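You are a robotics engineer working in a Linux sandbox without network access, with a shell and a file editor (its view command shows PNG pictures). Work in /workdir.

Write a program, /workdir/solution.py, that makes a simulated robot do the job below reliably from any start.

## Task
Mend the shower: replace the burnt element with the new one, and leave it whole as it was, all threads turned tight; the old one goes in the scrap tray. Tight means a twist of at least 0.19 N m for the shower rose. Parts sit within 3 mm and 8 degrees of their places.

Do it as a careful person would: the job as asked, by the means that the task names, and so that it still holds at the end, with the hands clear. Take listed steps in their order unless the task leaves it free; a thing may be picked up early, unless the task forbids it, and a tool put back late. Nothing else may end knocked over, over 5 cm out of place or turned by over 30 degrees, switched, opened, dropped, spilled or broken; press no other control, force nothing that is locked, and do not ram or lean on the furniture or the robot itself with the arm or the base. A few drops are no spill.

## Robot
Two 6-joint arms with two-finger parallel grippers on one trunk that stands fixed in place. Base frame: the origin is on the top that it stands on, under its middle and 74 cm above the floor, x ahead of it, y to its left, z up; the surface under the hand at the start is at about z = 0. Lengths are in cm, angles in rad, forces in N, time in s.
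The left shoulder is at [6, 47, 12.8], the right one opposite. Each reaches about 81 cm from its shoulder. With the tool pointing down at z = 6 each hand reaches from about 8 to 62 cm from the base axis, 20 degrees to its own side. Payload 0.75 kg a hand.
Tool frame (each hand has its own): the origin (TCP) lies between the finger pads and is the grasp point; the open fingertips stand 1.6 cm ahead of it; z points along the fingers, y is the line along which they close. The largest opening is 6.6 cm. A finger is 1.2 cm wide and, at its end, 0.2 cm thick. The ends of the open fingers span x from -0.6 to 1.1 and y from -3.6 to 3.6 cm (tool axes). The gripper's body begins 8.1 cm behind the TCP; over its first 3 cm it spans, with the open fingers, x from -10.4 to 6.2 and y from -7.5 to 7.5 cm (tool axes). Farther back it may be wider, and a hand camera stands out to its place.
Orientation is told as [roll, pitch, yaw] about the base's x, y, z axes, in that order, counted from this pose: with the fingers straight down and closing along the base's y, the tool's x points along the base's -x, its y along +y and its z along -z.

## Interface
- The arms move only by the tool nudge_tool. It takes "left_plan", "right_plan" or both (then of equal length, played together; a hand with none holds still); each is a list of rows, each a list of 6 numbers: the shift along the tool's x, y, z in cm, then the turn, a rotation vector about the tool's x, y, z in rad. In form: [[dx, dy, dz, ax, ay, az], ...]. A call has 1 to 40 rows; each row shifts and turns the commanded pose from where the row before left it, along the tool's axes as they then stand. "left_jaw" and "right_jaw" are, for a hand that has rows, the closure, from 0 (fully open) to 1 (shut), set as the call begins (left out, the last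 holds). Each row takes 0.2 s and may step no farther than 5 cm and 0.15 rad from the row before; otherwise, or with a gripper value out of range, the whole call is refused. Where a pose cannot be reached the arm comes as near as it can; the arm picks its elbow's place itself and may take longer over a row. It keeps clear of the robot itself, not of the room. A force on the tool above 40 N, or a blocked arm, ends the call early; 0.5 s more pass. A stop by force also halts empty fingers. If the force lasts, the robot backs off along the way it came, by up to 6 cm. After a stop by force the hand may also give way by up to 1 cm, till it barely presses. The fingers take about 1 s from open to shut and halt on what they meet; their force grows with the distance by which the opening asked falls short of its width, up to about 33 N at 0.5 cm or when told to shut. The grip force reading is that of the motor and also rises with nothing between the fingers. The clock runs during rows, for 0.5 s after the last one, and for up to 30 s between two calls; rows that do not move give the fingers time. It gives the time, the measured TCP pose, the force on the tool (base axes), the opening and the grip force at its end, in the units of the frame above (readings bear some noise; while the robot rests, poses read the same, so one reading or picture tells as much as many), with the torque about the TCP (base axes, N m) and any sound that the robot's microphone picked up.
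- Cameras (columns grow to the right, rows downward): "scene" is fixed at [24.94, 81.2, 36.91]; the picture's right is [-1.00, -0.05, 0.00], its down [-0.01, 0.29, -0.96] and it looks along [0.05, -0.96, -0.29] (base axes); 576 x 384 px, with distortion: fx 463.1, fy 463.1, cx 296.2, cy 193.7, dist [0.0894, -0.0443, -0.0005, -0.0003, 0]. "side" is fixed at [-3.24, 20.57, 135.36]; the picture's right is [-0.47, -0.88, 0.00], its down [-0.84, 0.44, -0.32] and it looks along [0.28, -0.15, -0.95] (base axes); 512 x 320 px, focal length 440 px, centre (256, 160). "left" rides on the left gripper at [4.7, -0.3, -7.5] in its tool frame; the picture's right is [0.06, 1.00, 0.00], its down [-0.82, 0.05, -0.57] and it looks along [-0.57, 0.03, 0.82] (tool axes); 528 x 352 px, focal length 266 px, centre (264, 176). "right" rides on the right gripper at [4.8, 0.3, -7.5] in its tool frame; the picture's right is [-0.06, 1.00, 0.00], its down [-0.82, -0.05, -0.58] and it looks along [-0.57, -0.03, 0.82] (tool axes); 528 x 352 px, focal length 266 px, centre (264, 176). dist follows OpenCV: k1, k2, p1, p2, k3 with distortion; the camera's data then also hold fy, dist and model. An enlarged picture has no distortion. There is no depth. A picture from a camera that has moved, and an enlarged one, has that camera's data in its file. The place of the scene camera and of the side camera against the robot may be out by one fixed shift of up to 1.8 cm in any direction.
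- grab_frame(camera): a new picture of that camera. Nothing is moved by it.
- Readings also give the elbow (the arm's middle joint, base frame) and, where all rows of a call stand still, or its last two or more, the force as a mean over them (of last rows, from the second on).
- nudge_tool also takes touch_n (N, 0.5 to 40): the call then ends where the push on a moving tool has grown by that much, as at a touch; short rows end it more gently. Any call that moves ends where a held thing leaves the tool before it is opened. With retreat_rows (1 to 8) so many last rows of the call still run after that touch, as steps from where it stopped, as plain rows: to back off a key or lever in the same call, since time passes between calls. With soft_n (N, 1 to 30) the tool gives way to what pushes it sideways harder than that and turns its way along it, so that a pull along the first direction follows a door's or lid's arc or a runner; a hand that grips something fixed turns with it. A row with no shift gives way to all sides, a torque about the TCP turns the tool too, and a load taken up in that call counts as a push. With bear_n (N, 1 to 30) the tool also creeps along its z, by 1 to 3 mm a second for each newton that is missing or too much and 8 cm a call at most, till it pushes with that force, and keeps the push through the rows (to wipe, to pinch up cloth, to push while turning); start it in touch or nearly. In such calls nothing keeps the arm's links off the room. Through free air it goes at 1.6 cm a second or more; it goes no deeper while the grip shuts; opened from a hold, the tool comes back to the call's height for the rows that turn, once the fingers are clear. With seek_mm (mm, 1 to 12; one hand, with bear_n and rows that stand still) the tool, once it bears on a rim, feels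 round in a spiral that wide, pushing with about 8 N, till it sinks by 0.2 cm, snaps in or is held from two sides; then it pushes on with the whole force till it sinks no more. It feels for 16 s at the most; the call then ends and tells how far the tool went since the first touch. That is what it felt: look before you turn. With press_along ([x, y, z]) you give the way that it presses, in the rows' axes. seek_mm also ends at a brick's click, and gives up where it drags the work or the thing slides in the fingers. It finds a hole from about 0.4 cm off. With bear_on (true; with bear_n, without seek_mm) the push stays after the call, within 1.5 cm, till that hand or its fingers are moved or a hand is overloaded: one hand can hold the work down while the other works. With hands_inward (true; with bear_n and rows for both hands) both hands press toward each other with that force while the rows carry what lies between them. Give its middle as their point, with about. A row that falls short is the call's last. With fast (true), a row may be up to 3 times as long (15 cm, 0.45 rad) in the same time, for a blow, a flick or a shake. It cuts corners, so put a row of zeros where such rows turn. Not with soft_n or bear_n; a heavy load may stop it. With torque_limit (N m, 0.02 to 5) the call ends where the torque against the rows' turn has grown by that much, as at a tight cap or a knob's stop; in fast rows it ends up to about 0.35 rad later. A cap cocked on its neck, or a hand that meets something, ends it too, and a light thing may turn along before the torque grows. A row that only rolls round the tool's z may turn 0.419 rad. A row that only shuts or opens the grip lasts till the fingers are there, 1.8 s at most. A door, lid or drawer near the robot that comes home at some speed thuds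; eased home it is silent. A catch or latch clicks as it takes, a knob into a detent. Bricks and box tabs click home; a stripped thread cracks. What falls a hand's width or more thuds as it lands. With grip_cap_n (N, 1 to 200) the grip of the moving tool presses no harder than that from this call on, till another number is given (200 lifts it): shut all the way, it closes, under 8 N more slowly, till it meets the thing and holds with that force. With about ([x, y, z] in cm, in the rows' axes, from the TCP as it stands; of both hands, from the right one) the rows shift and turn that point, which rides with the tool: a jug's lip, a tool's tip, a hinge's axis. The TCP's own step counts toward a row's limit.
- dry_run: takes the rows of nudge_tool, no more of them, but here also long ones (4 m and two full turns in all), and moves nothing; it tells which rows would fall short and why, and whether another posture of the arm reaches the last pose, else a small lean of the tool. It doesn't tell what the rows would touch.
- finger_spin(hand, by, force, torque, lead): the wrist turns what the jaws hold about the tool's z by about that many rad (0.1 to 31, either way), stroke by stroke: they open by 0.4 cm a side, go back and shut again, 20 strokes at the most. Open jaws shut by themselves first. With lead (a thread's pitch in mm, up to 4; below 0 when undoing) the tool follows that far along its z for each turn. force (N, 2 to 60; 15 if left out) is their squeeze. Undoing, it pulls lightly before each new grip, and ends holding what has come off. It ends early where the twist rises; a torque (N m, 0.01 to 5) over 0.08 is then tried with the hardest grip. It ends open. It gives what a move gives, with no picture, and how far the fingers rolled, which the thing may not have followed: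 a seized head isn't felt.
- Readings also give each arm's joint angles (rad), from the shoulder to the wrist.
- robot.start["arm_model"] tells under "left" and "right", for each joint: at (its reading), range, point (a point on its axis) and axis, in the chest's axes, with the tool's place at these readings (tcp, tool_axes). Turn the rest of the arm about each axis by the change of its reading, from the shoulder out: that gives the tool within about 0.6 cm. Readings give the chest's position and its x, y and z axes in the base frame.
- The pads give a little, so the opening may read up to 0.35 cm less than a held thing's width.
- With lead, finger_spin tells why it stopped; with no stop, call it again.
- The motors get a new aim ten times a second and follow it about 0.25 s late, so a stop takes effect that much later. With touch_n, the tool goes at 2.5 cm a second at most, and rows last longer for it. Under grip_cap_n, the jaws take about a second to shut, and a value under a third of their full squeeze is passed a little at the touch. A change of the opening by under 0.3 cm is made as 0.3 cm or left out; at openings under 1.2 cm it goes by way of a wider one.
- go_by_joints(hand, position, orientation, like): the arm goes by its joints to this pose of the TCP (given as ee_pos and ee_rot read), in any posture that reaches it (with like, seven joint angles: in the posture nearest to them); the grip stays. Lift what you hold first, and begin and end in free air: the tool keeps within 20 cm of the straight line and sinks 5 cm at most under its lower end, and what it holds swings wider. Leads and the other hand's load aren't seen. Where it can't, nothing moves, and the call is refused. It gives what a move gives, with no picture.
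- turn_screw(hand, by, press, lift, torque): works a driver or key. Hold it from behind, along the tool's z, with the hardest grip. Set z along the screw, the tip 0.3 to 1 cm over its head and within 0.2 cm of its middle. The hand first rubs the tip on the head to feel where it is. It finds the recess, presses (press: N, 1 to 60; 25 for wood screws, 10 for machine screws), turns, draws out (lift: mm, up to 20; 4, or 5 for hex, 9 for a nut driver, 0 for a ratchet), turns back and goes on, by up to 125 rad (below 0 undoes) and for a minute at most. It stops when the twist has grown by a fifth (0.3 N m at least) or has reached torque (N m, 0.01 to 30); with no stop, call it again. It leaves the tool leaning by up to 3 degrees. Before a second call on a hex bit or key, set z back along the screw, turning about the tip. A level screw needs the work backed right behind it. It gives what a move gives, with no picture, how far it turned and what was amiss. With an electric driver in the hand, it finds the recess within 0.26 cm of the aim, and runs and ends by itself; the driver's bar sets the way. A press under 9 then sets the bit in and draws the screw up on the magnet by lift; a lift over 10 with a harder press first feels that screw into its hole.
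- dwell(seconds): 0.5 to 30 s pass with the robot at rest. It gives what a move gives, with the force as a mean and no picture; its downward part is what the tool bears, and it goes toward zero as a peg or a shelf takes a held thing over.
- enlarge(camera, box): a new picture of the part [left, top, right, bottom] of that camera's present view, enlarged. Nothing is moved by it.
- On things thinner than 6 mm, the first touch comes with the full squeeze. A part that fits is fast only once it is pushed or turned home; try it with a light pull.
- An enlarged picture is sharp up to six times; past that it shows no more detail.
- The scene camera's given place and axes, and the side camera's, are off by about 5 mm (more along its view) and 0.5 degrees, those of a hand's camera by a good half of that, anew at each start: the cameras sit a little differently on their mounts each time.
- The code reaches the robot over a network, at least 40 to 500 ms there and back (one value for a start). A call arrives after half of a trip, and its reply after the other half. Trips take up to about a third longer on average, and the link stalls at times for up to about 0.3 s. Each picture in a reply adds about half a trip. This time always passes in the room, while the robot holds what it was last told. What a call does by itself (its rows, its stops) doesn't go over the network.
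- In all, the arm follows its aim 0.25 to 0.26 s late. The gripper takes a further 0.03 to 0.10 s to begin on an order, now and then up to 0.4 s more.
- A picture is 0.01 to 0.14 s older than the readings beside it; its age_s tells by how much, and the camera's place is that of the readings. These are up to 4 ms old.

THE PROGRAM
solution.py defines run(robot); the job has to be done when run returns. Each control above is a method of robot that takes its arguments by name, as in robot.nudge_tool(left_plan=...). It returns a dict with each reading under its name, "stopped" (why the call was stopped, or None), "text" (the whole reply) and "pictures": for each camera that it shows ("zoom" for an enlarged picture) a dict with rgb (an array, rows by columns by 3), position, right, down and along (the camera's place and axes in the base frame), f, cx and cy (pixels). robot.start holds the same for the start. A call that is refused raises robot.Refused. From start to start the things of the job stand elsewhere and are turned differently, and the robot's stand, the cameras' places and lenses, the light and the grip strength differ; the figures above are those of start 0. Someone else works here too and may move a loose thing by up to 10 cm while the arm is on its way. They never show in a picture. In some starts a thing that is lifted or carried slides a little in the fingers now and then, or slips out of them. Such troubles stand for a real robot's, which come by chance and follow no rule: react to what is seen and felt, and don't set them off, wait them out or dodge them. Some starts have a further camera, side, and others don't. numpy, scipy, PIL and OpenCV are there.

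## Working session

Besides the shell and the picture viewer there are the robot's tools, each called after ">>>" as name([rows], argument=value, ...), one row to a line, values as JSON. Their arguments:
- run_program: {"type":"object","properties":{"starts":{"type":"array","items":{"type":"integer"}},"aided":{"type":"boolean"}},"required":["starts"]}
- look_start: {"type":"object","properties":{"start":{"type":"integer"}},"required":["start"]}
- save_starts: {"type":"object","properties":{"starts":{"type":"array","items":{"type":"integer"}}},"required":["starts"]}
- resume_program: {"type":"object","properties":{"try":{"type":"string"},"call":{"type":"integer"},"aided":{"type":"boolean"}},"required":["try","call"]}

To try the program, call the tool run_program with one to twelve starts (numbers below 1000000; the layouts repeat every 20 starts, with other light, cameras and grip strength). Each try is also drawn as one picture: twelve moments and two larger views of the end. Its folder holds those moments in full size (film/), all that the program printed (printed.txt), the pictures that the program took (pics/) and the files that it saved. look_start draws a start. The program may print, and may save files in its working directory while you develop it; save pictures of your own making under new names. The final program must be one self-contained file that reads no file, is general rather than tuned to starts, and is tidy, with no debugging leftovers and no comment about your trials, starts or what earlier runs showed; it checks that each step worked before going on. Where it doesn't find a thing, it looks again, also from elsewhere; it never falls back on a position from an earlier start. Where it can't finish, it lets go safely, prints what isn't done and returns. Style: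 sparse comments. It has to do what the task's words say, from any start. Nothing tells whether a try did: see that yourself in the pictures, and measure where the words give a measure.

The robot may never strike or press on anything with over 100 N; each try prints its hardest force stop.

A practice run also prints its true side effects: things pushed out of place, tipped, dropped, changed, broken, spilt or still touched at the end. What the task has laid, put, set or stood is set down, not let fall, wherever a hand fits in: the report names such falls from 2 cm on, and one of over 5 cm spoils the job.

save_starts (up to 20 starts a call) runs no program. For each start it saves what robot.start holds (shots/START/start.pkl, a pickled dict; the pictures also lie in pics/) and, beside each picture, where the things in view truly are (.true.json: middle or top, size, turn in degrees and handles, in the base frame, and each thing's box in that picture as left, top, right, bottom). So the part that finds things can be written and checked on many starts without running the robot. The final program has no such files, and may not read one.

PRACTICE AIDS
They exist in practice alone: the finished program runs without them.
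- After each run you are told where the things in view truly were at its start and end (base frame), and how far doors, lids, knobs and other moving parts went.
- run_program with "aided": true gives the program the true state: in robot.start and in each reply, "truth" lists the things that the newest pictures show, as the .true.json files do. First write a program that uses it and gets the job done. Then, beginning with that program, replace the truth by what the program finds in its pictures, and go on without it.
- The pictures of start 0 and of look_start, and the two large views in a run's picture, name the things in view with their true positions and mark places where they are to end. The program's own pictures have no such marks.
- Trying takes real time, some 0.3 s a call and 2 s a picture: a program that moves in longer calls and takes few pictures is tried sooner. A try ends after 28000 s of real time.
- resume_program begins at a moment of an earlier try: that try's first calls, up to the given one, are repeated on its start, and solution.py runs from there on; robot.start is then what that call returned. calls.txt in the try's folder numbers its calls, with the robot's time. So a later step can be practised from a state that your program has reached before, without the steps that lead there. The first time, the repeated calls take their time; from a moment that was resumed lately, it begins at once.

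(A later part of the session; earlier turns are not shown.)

```bash
cd /workdir; ls dev | head -100; ls runs/054_start614/pics | tr '\n' ' '
```

```text
an1.py
an2.py
an3.py
base0.py
c1.py
ctl0.py
e1.py
e2.py
e3.py
e4.py
f1.py
f2.py
f3.py
g1.py
hooks.py
k1.py
k2.py
k3.py
kin.py
lib.py
logwrap.py
m1.py
mont.py
o1.py
plan_test.py
poses014.pkl
replay.py
s1.py
s2.py
s3.py
s4.py
s5.py
s6.py
s7.py
show.py
t1.py
tr.py
tr2.py
x1.py
x10.py
x11.py
x12.py
x13.py
x2.py
x3.py
x4.py
x5.py
x6.py
x7.py
x8.py
x9.py
000_left.json 000_left.png 000_right.json 000_right.png 000_scene.json 000_scene.png 000_side.json 000_side.png 002_zoom.json 002_zoom.png 003_left.json 003_left.png 007_zoom.json 007_zoom.png 008_right.json 008_right.png 011_right.json 011_right.png 014_right.json 014_right.png 016_right.json 016_right.png 019_right.json 019_right.png 021_right.json 021_right.png 024_right.json 024_right.png 026_right.json 026_right.png 029_right.json 029_right.png 033_left.json 033_left.png 035_left.json 035_left.png 038_left.json 038_left.png 040_left.json 040_left.png 043_left.json 043_left.png 045_left.json 045_left.png 049_right.json 049_right.png 051_right.json 051_right.png 053_right.json 053_right.png 056_right.json 056_right.png 058_right.json 058_right.png 061_right.json 061_right.png 065_right.json 065_right.png 111_zoom.json 111_zoom.png 120_zoom.json 120_zoom.png 133_right.json 133_right.png 156_zoom.json 156_zoom.png 159_zoom.json 159_zoom.png 173_zoom.json 173_zoom.png 174_left.json 174_left.png 176_left.json 176_left.png 178_left.json 178_left.png 200_zoom.json 200_zoom.png 202_zoom.json 202_zoom.png 203_left.json 203_left.png 204_zoom.json 204_zoom.png 220_zoom.json 220_zoom.png 221_left.json 221_left.png 225_zoom.json 225_zoom.png 226_right.json 226_right.png 228_zoom.json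 228_zoom.png 244_zoom.json 244_zoom.png 248_zoom.json 248_zoom.png 249_zoom.json 249_zoom.png 252_zoom.json 252_zoom.png 253_zoom.json 253_zoom.png 258_zoom.json 258_zoom.png 259_zoom.json 259_zoom.png 262_zoom.json 262_zoom.png 263_zoom.json 263_zoom.png 266_zoom.json 266_zoom.png 267_zoom.json 267_zoom.png 273_zoom.json 273_zoom.png 274_zoom.json 274_zoom.png 283_zoom.json 283_zoom.png 298_zoom.json 298_zoom.png 302_zoom.json 302_zoom.png 303_zoom.json 303_zoom.png 308_zoom.json 308_zoom.png 309_zoom.json 309_zoom.png 312_zoom.json 312_zoom.png 313_zoom.json 313_zoom.png 317_zoom.json 317_zoom.png 318_zoom.json 318_zoom.png 322_zoom.json 322_zoom.png 323_zoom.json 323_zoom.png 328_zoom.json 328_zoom.png 329_zoom.json 329_zoom.png 339_zoom.json 339_zoom.png 340_zoom.json 340_zoom.png 349_zoom.json 349_zoom.png 359_zoom.json 359_zoom.png 361_zoom.json 361_zoom.png 369_zoom.json 369_zoom.png 370_right.json 370_right.png 375_zoom.json 375_zoom.png 440_right.json 440_right.png 
```

```bash
cd /workdir
cat dev/mont.py dev/logwrap.py dev/hooks.py dev/x6.py dev/x8.py; P=runs/054_start614/pics; python3 dev/mont.py /tmp/m1.png 4 400 $P/{244,248,252,258,262,266,273,274,283,302,303,308,309,312,313,317}_zoom.png
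```

```text
import sys, glob
from PIL import Image, ImageDraw
def mont(files, out, cols=3, w=528):
    ims=[Image.open(f).convert('RGB') for f in files]
    h=int(w*ims[0].size[1]/ims[0].size[0]); rows=(len(ims)+cols-1)//cols
    W=Image.new('RGB',(cols*w,rows*h))
    for k,(im,f) in enumerate(zip(ims,files)):
        im=im.resize((w,h)); ImageDraw.Draw(im).text((3,3),f.split('/')[-1][:-4],fill=(255,255,0)); W.paste(im,((k%cols)*w,(k//cols)*h))
    W.save(out)
if __name__=='__main__':
    mont(sys.argv[4:], sys.argv[1], int(sys.argv[2]), int(sys.argv[3]))


# ---- dev only
import pickle, time as _time
np.set_printoptions(precision=3, suppress=True, linewidth=200)
class Logged:
    def __init__(s, robot):
        s._r = robot; s.start = robot.start; s.Refused = robot.Refused; s.calls = []; s.notes = []
    def __getattr__(s, name):
        def call(**kw):
            r = getattr(s._r, name)(**kw); s.calls.append((name, kw, {k: v for k, v in r.items() if k != 'text' or 'pictures' not in r or not r['pictures']})); return r
        return call
    def note(s, **kw): s.notes.append(dict(kw, n=len(s.calls)))
    def save(s): pickle.dump(dict(start=s.start, calls=s.calls, notes=s.notes), open('log.pkl', 'wb'))
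def resumed(robot, run, n):
    import glob
    L = pickle.load(open(sorted(glob.glob(f'/workdir/runs/{run}*/log.pkl'), key=len)[0], 'rb')); robot.start = L['start']; robot.calls = L['calls'][:n]
    bias, room = Bias(), Room(); arms = []
    for h in ('left', 'right'):
        a = Arm(robot, h, bias, room); C = a.read
        for name, kw, r in L['calls'][:n]:
            if h + '_ee_pos' in r and name != 'grab_frame' and name != 'enlarge':
                a.take(r)
                for row in kw.get(h + '_plan', []): C = C @ twist(np.array(row))
                if r['stopped'] and h + '_plan' in kw: C = a.read
        a.aim = a.chain.refine(C, a.q); a.heard.clear(); arms.append(a)
    return arms
def st(a,tag): print(tag,a.pose[:3,3],'tilt',a.pose[:2,2],'q6 %.2f'%a.q[5],'lag',np.round(1000*(a.aim-a.q)).astype(int),'F',np.round(a.force).astype(int),'Tz',a.torque[2],'w',a.opening,(a.stopped or '')[:90],a.heard or ''); a.heard.clear()
def run(robot):
    robot=Logged(robot)
    try: explore(robot)
    finally: robot.save()
_look = Arm.look
def look(self, points=None, border=12):
    v = _look(self, points, border)
    import inspect; tag = inspect.stack()[1].function
    self.robot.note(tag=tag, pose=v.pose, tool=self.pose, opening=float(self.opening), S=self.bias.shower, hand=self.hand,
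                    held=self.held and (self.held.name, self.held.grip)); return v
Arm.look = look
_locate = locate
def locate(view, model, poses, reach, spread, keep=4, prior=None):
    import inspect; f = _locate(view, model, poses, reach, spread, keep, prior); fr = inspect.stack()[1]
    loc = fr.frame.f_locals; name = loc['thing'].name if 'thing' in loc else ''
    LOG.append(f"{len(ROBOT.calls)} {fr.function} {name} sup {f.support:.2f} n {f.count} at {f.pose[:3,3].round(2)} off {offset(poses[0], f.pose).round(3) if len(poses) == 1 else ''}")
    if ROBOT.notes and 'pose' in ROBOT.notes[-1]: ROBOT.notes[-1].setdefault('fits', []).append((fr.function, name, f.pose, f.support, outline(view, model, f.pose)[1]))
    return f
LOG = []
def log(*a): LOG.append(f'{len(ROBOT.calls)} ' + ' '.join(map(str, a)))
def run(robot):
    global ROBOT
    ROBOT = robot = Logged(robot); t0 = _time.time()
    try: explore(robot)
    finally:
        robot.save(); open('trace.txt', 'w').write('\n'.join(LOG) + '\n'); print('real %.0f s' % (_time.time() - t0))
def _wrap(cls, name):
    f = getattr(cls, name)
    def g(self, *a, **k):
        if name not in ('check_grip', 'measure') and self.bias.shower is not None and not any('snap' in x and x['n'] == len(ROBOT.calls) for x in ROBOT.notes[-4:]): ROBOT.note(snap=snapshot(self), step=name)
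        log('>', name, *[getattr(x, 'name', None) or getattr(x, 'hand', '') for x in a]); r = f(self, *a, **k)
        if r is not None and name in ('measure', 'force', 'check_grip', 'pull', 'inspect'): log('<', name, np.round(np.asarray(r, float), 3), (untwist(a[0].held.grip).round(3) if name == 'check_grip' else ''))
        return r
    setattr(cls, name, g)
for _n in dir(Job):
    if _n in ('take', 'let_go', 'set_down', 'park', 'force', 'pull_out', 'measure', 'enter', 'push_home', 'relay', 'lay_in_tray', 'find', 'sweep', 'inspect', 'grip_rose', 'check_grip', 'regain', 'free_hands', 'fit', 'pull', 'pick_lying', 'tip_flat', 'start_thread', 'check_tray', 'stand_up', 'rose_sits') or _n.startswith(('take_', 'put_', 'scrap_', 'fit_')): _wrap(Job, _n)
_take = Arm.take
def take(self, reply):
    _take(self, reply)
    if self.stopped or reply.get('heard'): log('!!', self.hand, (self.stopped or '')[:110], reply.get('heard') or '', self.force, self.opening)
Arm.take = take

# snapshots: state at each wrapped step, for resume_program
def snapshot(J):
    arms = {a.hand: {k: (v.name if isinstance(v, Thing) else v) for k, v in a.__dict__.items() if k not in ('robot', 'bias', 'room', 'chain', 'reply')} for a in (J.left, J.right)}
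    plain = {k: v for k, v in J.__dict__.items() if isinstance(v, (float, int, bool, np.ndarray)) or k == 'blobs'}
    return pickle.dumps(dict(arms=arms, shower=J.bias.shower, sight=[(s[0].hand,) + tuple(s[1:]) for s in J.bias.sightings], plain=plain,
                things={t.name: (t.pose, t.grip, t.last_seen, t.done) for t in J.things}, seated=[t.name for t in J.seated], busy=J.busy and J.busy.hand, bare=np.packbits(J.table.bare)))
def restored(robot, run, n):
    import glob
    L = pickle.load(open(sorted(glob.glob(f'/workdir/runs/{run}*/log.pkl'), key=len)[0], 'rb')); robot.start = L['start']; robot.calls = L['calls'][:n]
    robot.notes = [x for x in L['notes'] if x['n'] <= n]
    S = pickle.loads([x for x in L['notes'] if x['n'] == n and 'snap' in x][0]['snap']); J = Job(robot); T = {t.name: t for t in J.things}
    for a in (J.left, J.right):
        a.__dict__.update(S['arms'][a.hand]); a.held = T.get(a.held); a.sound = getattr(a, 'sound', None)
    J.__dict__.update(S['plain']); J.bias.shower = S['shower']; J.bias.sightings = [(getattr(J, s[0]),) + s[1:] for s in S['sight']]; J.bias.update()
    J.blobs = [c for b in J.blobs for c in ([b] if len(b) == 3 else [(k, *b) for k in T])]
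    J.seated = [T[k] for k in S['seated']]; J.busy = S['busy'] and getattr(J, S['busy'])
    J.table.bare = np.unpackbits(S['bare'])[:J.table.bare.size].reshape(J.table.bare.shape) > 0
    for k, v in S['things'].items():
        J.record(T[k], v[0]); T[k].grip = v[1]
        if len(v) > 2: T[k].last_seen, T[k].done = v[2:]
    J.record_shower(); J.record_clutter()
    for a in (J.left, J.right):
        if a is not J.busy: a.stand()
    return J
_tinit = Trouble.__init__
def _trouble(self, *a):
    Exception.__init__(self, *a); print('trouble:', self, len(ROBOT.calls)); log('TROUBLE', self)
Trouble.__init__ = _trouble
def explore(robot):
    J=Job(robot)
    try: J.survey(); J.mend()
    except Trouble as t:
        print('GAVE UP', len(robot.calls), t); robot.note(snap=snapshot(J), step='trouble')
def explore(robot):
    J=restored(robot,RUN,N)
    try: J.mend()
    except Trouble as t:
        print('GAVE UP', len(robot.calls), t); robot.note(snap=snapshot(J), step='trouble')
```

View /tmp/m1.png

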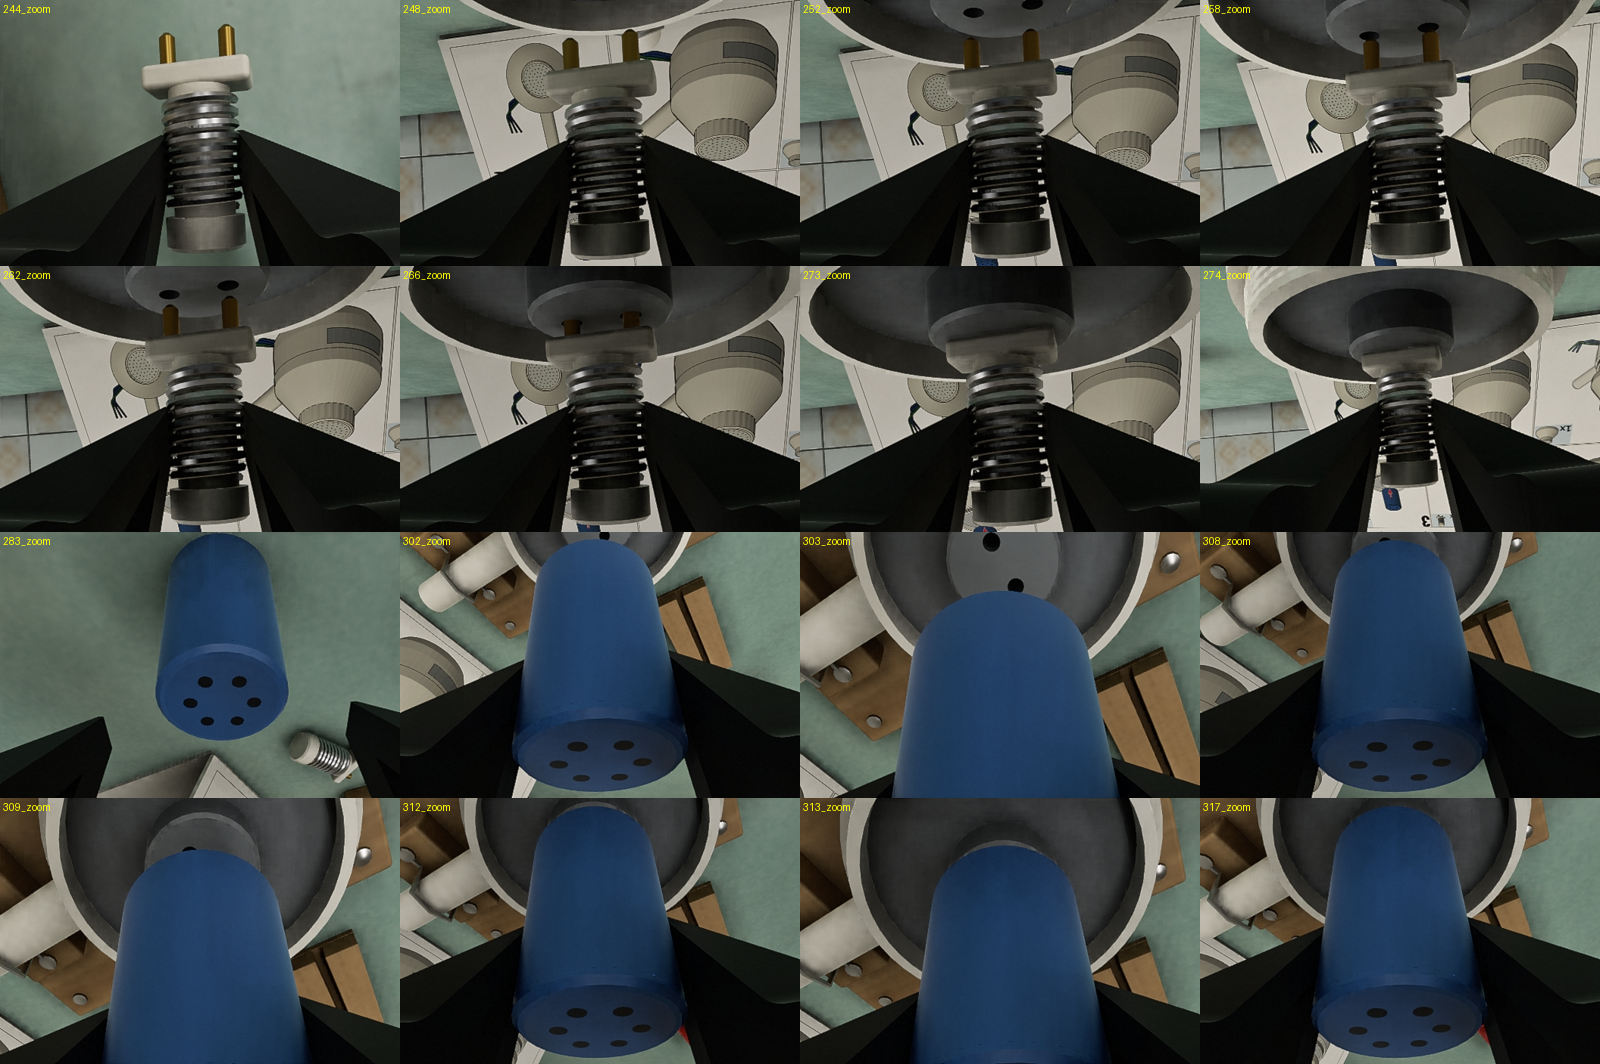

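```bash
cd /workdir && cat > dev/peek.py <<'EOF'
def run(robot):
    s = robot.start
    print(s['text'][:1500])
    print('heard', s.get('heard'), 'stopped', s.get('stopped'))
    for c in ('right', 'scene'):
        r = robot.grab_frame(camera=c)
    print([(t.get('name'), t.get('middle')) for t in r.get('truth', [])] if isinstance(r.get('truth'), list) else r.get('truth'))
EOF
cp dev/peek.py solution.py; sed -n 1,324p src/e_arm.py
```

```text
# ---------------------------------------------------------------- how far the tools are from their readings

def cross_matrix(v):
    return np.cross(np.eye(3), v)


def lever(arm):
    """Maps a shift and a turn about one point to those of another point, arm away from it."""
    M = np.eye(6)
    M[:3, 3:] = -cross_matrix(arm)
    return M


def both(R):
    return np.kron(np.eye(2), R)


class Bias:
    """A Gaussian process over the tools' reading errors, fed by sightings of the fixed shower."""

    LOCAL = np.array([0.08] * 3 + [0.005] * 3) ** 2
    DRIFT = np.array([0.05] * 3 + [0.003] * 3) ** 2
    NOISE = np.array([0.015] * 3 + [0.002] * 3) ** 2
    SHOWER = np.array([1.5, 1.5, 0, 0, 0, 0.04])

    def __init__(self):
        self.shower, self.sightings, self.weights = None, [], None

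    def effects(self, arm, q):
        """How the shower's place and each arm's flaws show in this tool's pose."""
        T = arm.chain.forward(q)
        wrist = T[:3, :3] @ rot(-arm.chain.roll_sense * q[5] * Z)
        own = np.hstack([arm.chain.jacobian(q) * [0.025, 0.025, 0.025, 0.05, 0.03, 0.05],
                         np.eye(6)[:, :3] * 0.6, both(wrist)[:, 3:] * 0.025,
                         both(T[:3, :3]) * ([0.06] * 3 + [0.006] * 3)])
        return np.hstack([lever(T[:3, 3] - self.shower[:3, 3]) * self.SHOWER,
                          own * (arm.hand == 'left'), own * (arm.hand == 'right')])

    def kinship(self, arm, q, number):
        """Covariance with each sighting of what the flaws leave unexplained."""
        near = np.exp(-0.5 * (((self.postures - q) / [0.5, 0.4, 0.5, 0.6, 0.6, 2.5]) ** 2).sum(1))
        recent = np.exp(-abs(np.arange(len(near)) - number) / 2)
        return (near * (self.hands == arm.hand))[:, None] * (self.LOCAL + self.DRIFT * recent[:, None])

    def add(self, arm, fit):
        """fit is the shower as seen while the arm stands where it is."""
        if self.shower is None:
            self.shower = frame(fit.pose[:3, 3] * [1, 1, 0], rot(Z * heading(fit.pose[:3, 0])))
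        tool = inv(fit.pose) @ arm.pose
        to_tool = lever(tool[:3, 3])
        self.sightings.append((arm, arm.q, arm.read, tool, 6 * to_tool @ np.linalg.inv(fit.information) @ to_tool.T))
        self.sightings = self.sightings[:12] + self.sightings[12:][-30:]
        self.update()

    def update(self):
        arms, postures, reads, tools, doubts = zip(*self.sightings)
        self.hands, self.postures = np.array([arm.hand for arm in arms]), np.array(postures)
        R, effects = both(self.shower[:3, :3]), np.vstack(list(map(self.effects, arms, postures)))
        K = effects @ effects.T
        for i, (arm, q, doubt) in enumerate(zip(arms, postures, doubts)):
            K[6 * i:6 * i + 6] += np.hstack([np.diag(k) for k in self.kinship(arm, q, i)])
            K[6 * i:6 * i + 6, 6 * i:6 * i + 6] += R @ doubt @ R.T + np.diag(self.NOISE)
        errors = [offset(read, self.shower @ tool) for read, tool in zip(reads, tools)]
        self.weights = np.linalg.solve(K, np.concatenate(errors)).reshape(-1, 6)
        self.flaws = effects.T @ self.weights.ravel()

    def recentre(self):
        """Puts the shower where the sightings so far say that it stands."""
        self.shower = moved(self.shower, -self.SHOWER * self.flaws[:6])
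        self.update()

    def at(self, arm, q):
        if self.weights is None:
            return np.zeros(6)
        local = self.kinship(arm, q, len(self.weights) - 1) * self.weights
        return self.effects(arm, q) @ self.flaws + local.sum(0)


# ---------------------------------------------------------------- an arm

FULL_OPENING, BLOCKED = 6.6, 19
LIFTS = [(0.1, 0), (0, 0.1), (0.1, 0.1), (0.2, 0.1), (0.1, 0.2), (0.2, 0.2), (0.3, 0.3), (0.45, 0.45)]


class Arm:
    """Moves one arm by its joints, taking up their play, and closes the loop on the readings."""

    PLAY = np.array([0.003, 0.015, 0.007, 0.004, 0.004, 0.003])
    STIFFNESS = np.array([50.0, 280.0, 250.0, 14.0, 45.0, 12.0]) * 100

    def __init__(self, robot, hand, bias, room):
        self.robot, self.hand, self.bias, self.room = robot, hand, bias, room
        self.chain = Chain(robot.start['arm_model'][hand], np.array(robot.start['chest position']))
        self.sound, self.held, self.table_tint = None, None, 0.0
        self.take(robot.start)
        self.aim, self.slack, self.strain = self.q, np.zeros(6), np.zeros(6)
        self.given_mount = self.mount = inv(self.read) @ camera_pose(robot.start['pictures'][hand])

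    def take(self, reply):
        self.opening, self.force, self.torque = (
            np.array(reply[f'{self.hand}_{key}'], float) for key in ('grip_width', 'contact_force', 'ft_torque'))
        axes = Rotation.from_euler('xyz', reply[f'{self.hand}_ee_rot']).as_matrix() @ TOOL_DOWN
        self.read = frame(reply[f'{self.hand}_ee_pos'], axes)
        self.q = self.chain.refine(self.read, np.array(reply[f'{self.hand}_joint angles'])[self.chain.used])
        self.stopped = reply.get('stopped') or next((reply[key] for key in reply if 'out of reach' in key), None)
        self.sound = ([self.sound] + re.findall('snap|pop', str(reply.get('heard'))))[-1]

    @property
    def pose(self):
        """Where the tool truly is, as far as known."""
        return moved(self.read, self.bias.at(self, self.q))

    def joints_for(self, pose):
        q = self.chain.inverse(moved(pose, -self.bias.at(self, self.q)))
        for _ in range(2):
            q = None if q is None else self.chain.inverse(moved(pose, -self.bias.at(self, q)))
        return q

    def command(self, aims, pace=1.0, jaw=None, rest=1, **options):
        """Leads the aim through these joint angles."""
        poses = [self.chain.forward(self.aim)]
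        for a, b in zip([self.aim] + aims, aims):
            fine = [self.chain.forward(a + (b - a) * s) for s in np.linspace(0, 1, 9)]
            moves = np.array([offset(u, v) for u, v in zip(fine, fine[1:])])
            size = 8 * max(np.linalg.norm(moves[:, :3], axis=1).max() / 4,
                           np.linalg.norm(moves[:, 3:], axis=1).max() / 0.14)
            count = int(size / pace) + 1
            poses += [self.chain.forward(a + (b - a) * (k + 1) / count) for k in range(count)]
        rows = [untwist(inv(a) @ b).tolist() for a, b in zip(poses, poses[1:])] + [[0.0] * 6] * rest
        if jaw is not None:
            options[f'{self.hand}_jaw'] = jaw
        before, change = self.q, (aims[-1] - self.aim if aims else 0)
        self.aim = self.aim + change
        for first in range(0, len(rows), 40):
            self.take(self.robot.nudge_tool(**{f'{self.hand}_plan': rows[first:first + 40]}, **options))
            if self.stopped:
                self.aim, self.slack, self.strain = self.q, self.PLAY * [0, 1, 1, 0, 0, 0], np.zeros(6)
            if self.held and self.opening < 0.6 * self.held.width:
                thing, self.held = self.held, None
                thing.last_seen = apply(self.pose @ thing.grip, thing.middle)
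                raise Lost(thing)
            if self.stopped:
                return False
        lag = self.slack + self.strain + change - (self.q - before)
        self.slack = np.clip(lag, -self.PLAY, self.PLAY)
        self.strain = lag - self.slack
        return True

    def step(self, dq, **options):
        """Turns the joints by dq, the play taken up first."""
        sense = np.clip(dq / 0.002, -1, 1)
        take_up = abs(sense) * (np.sign(dq) * self.PLAY - self.slack)
        return self.command([self.aim + take_up, self.aim + take_up + dq], **options)

    def facing(self, point):
        """The azimuth of a point as seen from the shoulder."""
        return heading(point - self.chain.shoulder)

    def body(self, q, opening):
        """Points on the hand and its load, and along the middle of the wrist and forearm."""
        T, _, joints = self.chain.links(q)
        T = moved(T, self.bias.at(self, q))
        limbs = np.vstack([np.linspace(apply(T, -14 * Z), joints[4], 3), np.linspace(joints[4], joints[2], 8)])
        load = [apply(self.held.grip, self.held.points)] if self.held else []
        return apply(T, np.vstack([hand_points(opening)] + load)), limbs

    def gap(self, q, opening=None, but=()):
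        """How far the arm and what it holds are from the things in the room."""
        hand, limbs = self.body(q, self.opening if opening is None else opening)
        but = (self.hand, *but)
        return min(self.room.distance(hand, but), self.room.distance(limbs, but) - 5)

    def stand(self):
        """Enters the arm, as it stands, among the things that the other one avoids."""
        self.room.solids[self.hand] = cloud(np.vstack(self.body(self.q, self.opening)), 5)

    def reaches(self, pose, gap=None, margin=0.03, **options):
        q = self.joints_for(pose)
        return q is not None and self.chain.margin(q) > margin and (gap is None or self.gap(q, **options) > gap)

    def route(self, goal):
        """Joint angles to go through so that the arm keeps clear on its way to the goal."""
        ends = [(self.chain.forward(q)[:3, 3], self.gap(q) - 0.3) for q in (self.q, goal)]

        def clear(a, b, gap):
            for q in np.linspace(a, b, int(np.abs((b - a) * [30, 30, 25, 12, 12, 6]).max()) + 3)[1:]:
                place = self.chain.forward(q)[:3, 3]
                wanted = min(gap, *(has + 0.15 * length(place - end) for end, has in ends))
                if self.chain.margin(q) < -0.05 or self.gap(q) < wanted:
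                    return False
            return True

        def raised(q, by):
            return q - by * np.array([0, 1, 0, 0, 0, 0])

        start, chance = self.q, np.random.default_rng(0)
        out, back = (self.chain.refine(self.chain.forward(q) @ frame(-5 * Z), q) for q in (start, goal))
        ways = [[]] + [[raised(start, a), raised(goal, b)] for a, b in LIFTS]
        ways += [[out, raised(out, a), raised(back, b), back] for a, b in LIFTS]
        for k in range(60):
            between = start + (goal - start) * chance.choice([0, 0.5, 1], 6) + chance.normal(0, 0.005 * k, 6)
            ways.append([raised(start, 0.15), raised(between, 0.25), raised(goal, 0.15)])
        for gap, way in itertools.product((2.5, 1.2, 0.3), ways):
            if all(clear(a, b, gap) for a, b in zip([start] + way, way + [goal])):
                return way + [goal]
        raise Blocked(f'no clear way for the {self.hand} arm')

    def travel(self, pose, pace=1.0, **options):
        """Goes to a pose through free air."""
        for _ in range(3):
            goal = self.joints_for(pose)
            if goal is None:
                raise Blocked(f'the {self.hand} arm cannot reach a pose')
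            way, lead = self.route(goal), self.aim - self.q - self.slack
            last = np.sign(goal - ([self.q] + way)[-2]) * self.PLAY
            arrived = self.command([q + lead for q in way[:-1]] + [goal + lead + last], pace, **options)
            self.strain = np.zeros(6)
            if arrived and np.abs(self.q - goal).max() < 0.08:
                return
        raise Blocked(f'the {self.hand} arm is held up on its way')

    def correction(self, pose):
        """The joint change toward a nearby pose; small ones spare the sticky shoulder."""
        miss = offset(self.pose, pose)
        dq = self.chain.refine(moved(self.read, miss), self.q) - self.q
        if abs(dq[1]) < 0.004 and self.slack[1] * np.sign(dq[1]) < 0.7 * self.PLAY[1]:
            weights = np.array([1, 1, 1, 4, 4, 4.0])
            J = self.chain.jacobian(self.q) * weights[:, None] * [1, 0, 1, 1, 1, 1]
            dq = np.linalg.solve(J.T @ J + 0.5 * np.eye(6), J.T @ (miss * weights))
        return dq

    def steer(self, pose, pace=1.0):
        """One step toward a nearby pose; tells whether the way was free."""
        self.strain = np.zeros(6)
        free = self.step(self.correction(pose), pace=pace)
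        if self.force[2] > BLOCKED and pose[2, 3] < self.pose[2, 3]:
            self.ease()
            return False
        return free

    def settle(self, pose, within, tries):
        """Homes in on a nearby pose in free air; its height matters less."""
        for _ in range(tries):
            miss = offset(self.pose, pose)
            if length(miss[:3] * [1, 1, 0.45]) < within and length(miss[3:]) < 0.02 + within / 12:
                break
            if not self.steer(pose):
                break

    def slide(self, pose, stride=1.0):
        """Goes straight to a pose, stride by stride, steering back onto the line."""
        start = self.pose
        way = offset(start, pose)
        count = int(max(length(way[:3]), 15 * length(way[3:])) / stride) + 1
        return all(self.steer(moved(start, way * (k + 1) / count), 0.3) for k in range(count))

    def push(self, force, pace=0.1):
        """Adds this force, in N, to what the tool presses with, and hardly tilts it."""
        return self.step(self.chain.jacobian(self.q)[:3].T @ force / self.STIFFNESS, pace=pace)

    def shift(self, by, pace=0.1):
        """Moves the aim straight on by this much, whatever holds the tool back."""
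        return self.step(self.chain.refine(shifted(self.chain.forward(self.aim), by), self.aim) - self.aim, pace=pace)

    def roll_to(self, angle, **options):
        """Turns the last joint alone; angles grow clockwise as seen along the fingers."""
        return self.step(np.eye(6)[5] * (self.chain.roll_sense * angle - self.q[5]), **options)

    @property
    def roll(self):
        return self.chain.roll_sense * self.q[5]

    def ease(self, share=1.0):
        """Takes off what the tool presses with, or a share of it."""
        return self.command([self.aim - share * (self.strain + self.slack)], pace=0.3)

    def open(self, width=FULL_OPENING):
        return self.command([], jaw=float(np.clip(1 - width / FULL_OPENING, 0, 1)), rest=3, grip_cap_n=200)

    def shut(self, force=200):
        self.command([], jaw=1.0, rest=6, grip_cap_n=force)
        return float(self.opening)

    def look(self, points=None, border=12):
        """A picture from the hand's camera, enlarged on these points."""
        if points is None:
            picture = self.robot.grab_frame(camera=self.hand)['pictures'][self.hand]
        else:
            whole = View(self.robot.start['pictures'][self.hand], self.pose @ self.mount)
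            pixels, size = whole.project(points), np.array([whole.width, whole.height])
            low, high = np.clip(pixels.min(0) - border, 0, size), np.clip(pixels.max(0) + border, 0, size)
            half = size / 2 * np.clip(((high - low) / size).max(), 0.17, 1)
            middle = np.clip((low + high) / 2, half, size - half)
            box = [int(round(v)) for v in (*(middle - half), *(middle + half))]
            picture = self.robot.enlarge(camera=self.hand, box=box)['pictures']['zoom']
        self.read = camera_pose(picture) @ inv(self.given_mount)
        self.q = self.chain.refine(self.read, self.q, 1)
        view = View(picture, self.pose @ self.mount, self.table_tint)
        hide_fingers(view, self.pose, self.opening)
        return view

    def vantage(self, target, distance, azimuth, tilt):
        """A pose from which the camera sees the target past the fingers and their load, about as asked."""
        swing, sight = wrap(self.facing(target) - azimuth), unit(Z - 0.31 * X + 0.5 * Y * bool(self.held))
        changes = sorted(lattice((0, -3, -1), (4, 3, 2), 1.01), key=lambda change: abs(change) @ [1, 1.1, 1.3])
        for elbow, (turn, steeper, farther) in itertools.product((0.85, 0.65), changes):
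            axes = tool_axes(azimuth + swing * turn / 4, tilt - 0.3 + 0.15 * steeper)
            pose = frame(target - axes @ (self.mount[:3, 3] + distance * (1 + 0.12 * farther) * sight), axes)
            if self.reaches(pose, 2.5) and self.joints_for(pose)[2] > elbow:
                return pose
        return None

    def calibrate(self):
        """Finds how the camera sits on the hand from the outline of the fingers."""
        picture = self.robot.enlarge(camera=self.hand, box=[114, 70, 414, 270])['pictures']['zoom']
        given = self.given_mount = inv(self.read) @ camera_pose(picture)
        depths = [frame(given[:3, 2] * depth) for depth in np.arange(-1.8, 1.9, 0.2)]
        fit = locate(View(picture, given), fingers_model(self.opening), depths, 1.4,
                     [0.5] * 3 + [0.005] * 3, prior=np.eye(4))
        self.mount = inv(fit.pose) @ given if fit.support > 0.7 else given
        self.table_tint += np.median(self.look().tint()[:80].reshape(-1, 2), 0)
        return fit.support > 0.85
```

>>> resume_program(try="054_start614", call=247, aided=true)

```text
start 614: the program ran to its end; ended at 387 s after 2 calls; force stops 0; side effects: none; picture: runs/055_start614/film.png
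truly, at the start (base frame, cm): new element middle [12.2, -5.7, 1.0], turned 169.0 degrees; shower rose middle [26.5, -5.0, 11.1], turned -90.0 degrees; shower scrap top [26.5, 28.0, 0.4], turned -90.0 degrees; slotted block middle [25.0, 12.0, 0.8], turned -90.0 degrees; scrap tray middle [26.5, 28.0, 1.5], turned -90.0 degrees; shower leaflet middle [55.5, -1.6, 13.3], turned -90.0 degrees
truly, at the end (base frame, cm): new element middle [26.5, -5.0, 10.5], turned 90.0 degrees; heating cup middle [40.1, -31.9, 3.2], turned -90.0 degrees; shower rose middle [26.8, -26.3, 3.6], turned -87.0 degrees; burnt element middle [27.7, 28.4, 1.4], turned -133.0 degrees; shower scrap top [26.5, 28.0, 0.4], turned -90.0 degrees; slotted block middle [25.0, 12.0, 0.8], turned -90.0 degrees; scrap tray middle [26.5, 28.0, 1.5], turned -90.0 degrees; shower leaflet middle [55.5, -1.6, 13.3], turned -90.0 degrees
time: 386.7
left_ee_pos: [17.45, 33.69, 22.75]
left_ee_rot: [0.054, 0.009, -0.932]
left_contact_force: [0.4, -0.4, 0.1]
left_mean force: [0.77, -0.86, 0.12]
left_ft_torque: [0.02, 0.0, -0.03]
left_grip_width: 6.53
left_gripper_force: 0.1
left_joint angles: [0.922, -0.609, 0.0, 2.117, -0.054, 1.641, -0.016]
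left_elbow: [-1.41, 56.8, 40.8]
right_ee_pos: [22.29, -5.78, 13.61]
right_ee_rot: [-0.038, -0.885, -0.176]
right_contact_force: [1.2, 9.8, -4.5]
right_mean force: [0.94, 7.86, -4.97]
right_ft_torque: [-0.09, -0.08, -0.12]
right_grip_width: 6.6
right_gripper_force: 0.1
right_joint angles: [1.543, 0.4, 0.0, 1.58, -0.867, 1.461, 1.976]
right_elbow: [6.51, -29.9, 38.1]
right joints allow a turn about the tool's z of: [1.047, -4.887]
chest position: [-0.01, 0.01, 12.81]
chest axes: [[1.0, 0.0, 0.0], [0.0, 1.0, 0.0], [0.0, 0.0, 1.0]]
heard None stopped None
[('new element', None), ('heating cup', None), ('shower rose', None), ('burnt element', None), ('shower scrap', None), ('slotted block', None), ('scrap tray', None), ('shower leaflet', None)]
```

>>> resume_program(try="054_start614", call=248, aided=true)

```text
start 614: the program ran to its end; ended at 393 s after 2 calls; force stops 0; side effects: none; picture: runs/056_start614/film.png
truly, at the start (base frame, cm): new element middle [12.2, -5.7, 1.0], turned 169.0 degrees; shower rose middle [26.5, -5.0, 11.1], turned -90.0 degrees; shower scrap top [26.5, 28.0, 0.4], turned -90.0 degrees; slotted block middle [25.0, 12.0, 0.8], turned -90.0 degrees; scrap tray middle [26.5, 28.0, 1.5], turned -90.0 degrees; shower leaflet middle [55.5, -1.6, 13.3], turned -90.0 degrees
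truly, at the end (base frame, cm): new element middle [39.4, -18.9, 1.0], turned 29.0 degrees; heating cup middle [40.1, -31.9, 3.2], turned -90.0 degrees; shower rose middle [26.8, -26.3, 3.6], turned -87.0 degrees; burnt element middle [27.7, 28.4, 1.4], turned -133.0 degrees; shower scrap top [26.5, 28.0, 0.4], turned -90.0 degrees; scrap tray middle [26.5, 28.0, 1.5], turned -90.0 degrees; slotted block middle [25.0, 12.0, 0.8], turned -90.0 degrees; shower leaflet middle [55.5, -1.6, 13.3], turned -90.0 degrees
time: 392.1
left_ee_pos: [17.45, 33.69, 22.75]
left_ee_rot: [0.054, 0.007, -0.932]
left_contact_force: [0.3, -0.3, 0.1]
left_ft_torque: [-0.01, 0.0, -0.01]
left_grip_width: 6.53
left_gripper_force: 0.1
left_joint angles: [0.922, -0.609, 0.0, 2.117, -0.054, 1.641, -0.016]
left_elbow: [-1.4, 56.8, 40.79]
right_ee_pos: [39.78, -32.85, 10.02]
right_ee_rot: [0.035, -0.424, 1.08]
right_contact_force: [2.0, 0.6, 6.8]
right_ft_torque: [-0.07, 0.39, 0.21]
right_grip_width: 6.6
right_gripper_force: 0.0
right_joint angles: [0.213, -0.028, 0.0, 2.114, 0.461, 0.855, -1.147]
right_elbow: [11.0, -45.89, 43.0]
right joints allow a turn about the tool's z of: [4.189, -1.92]
chest position: [-0.01, 0.01, 12.81]
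chest axes: [[1.0, 0.0, 0.0], [0.0, 1.0, 0.0], [0.0, 0.0, 1.0]]
heard: pop
heard pop stopped None
[('new element', None), ('heating cup', None), ('shower rose', None), ('burnt element', None), ('shower scrap', None), ('scrap tray', None), ('slotted block', None), ('shower leaflet', None)]
```

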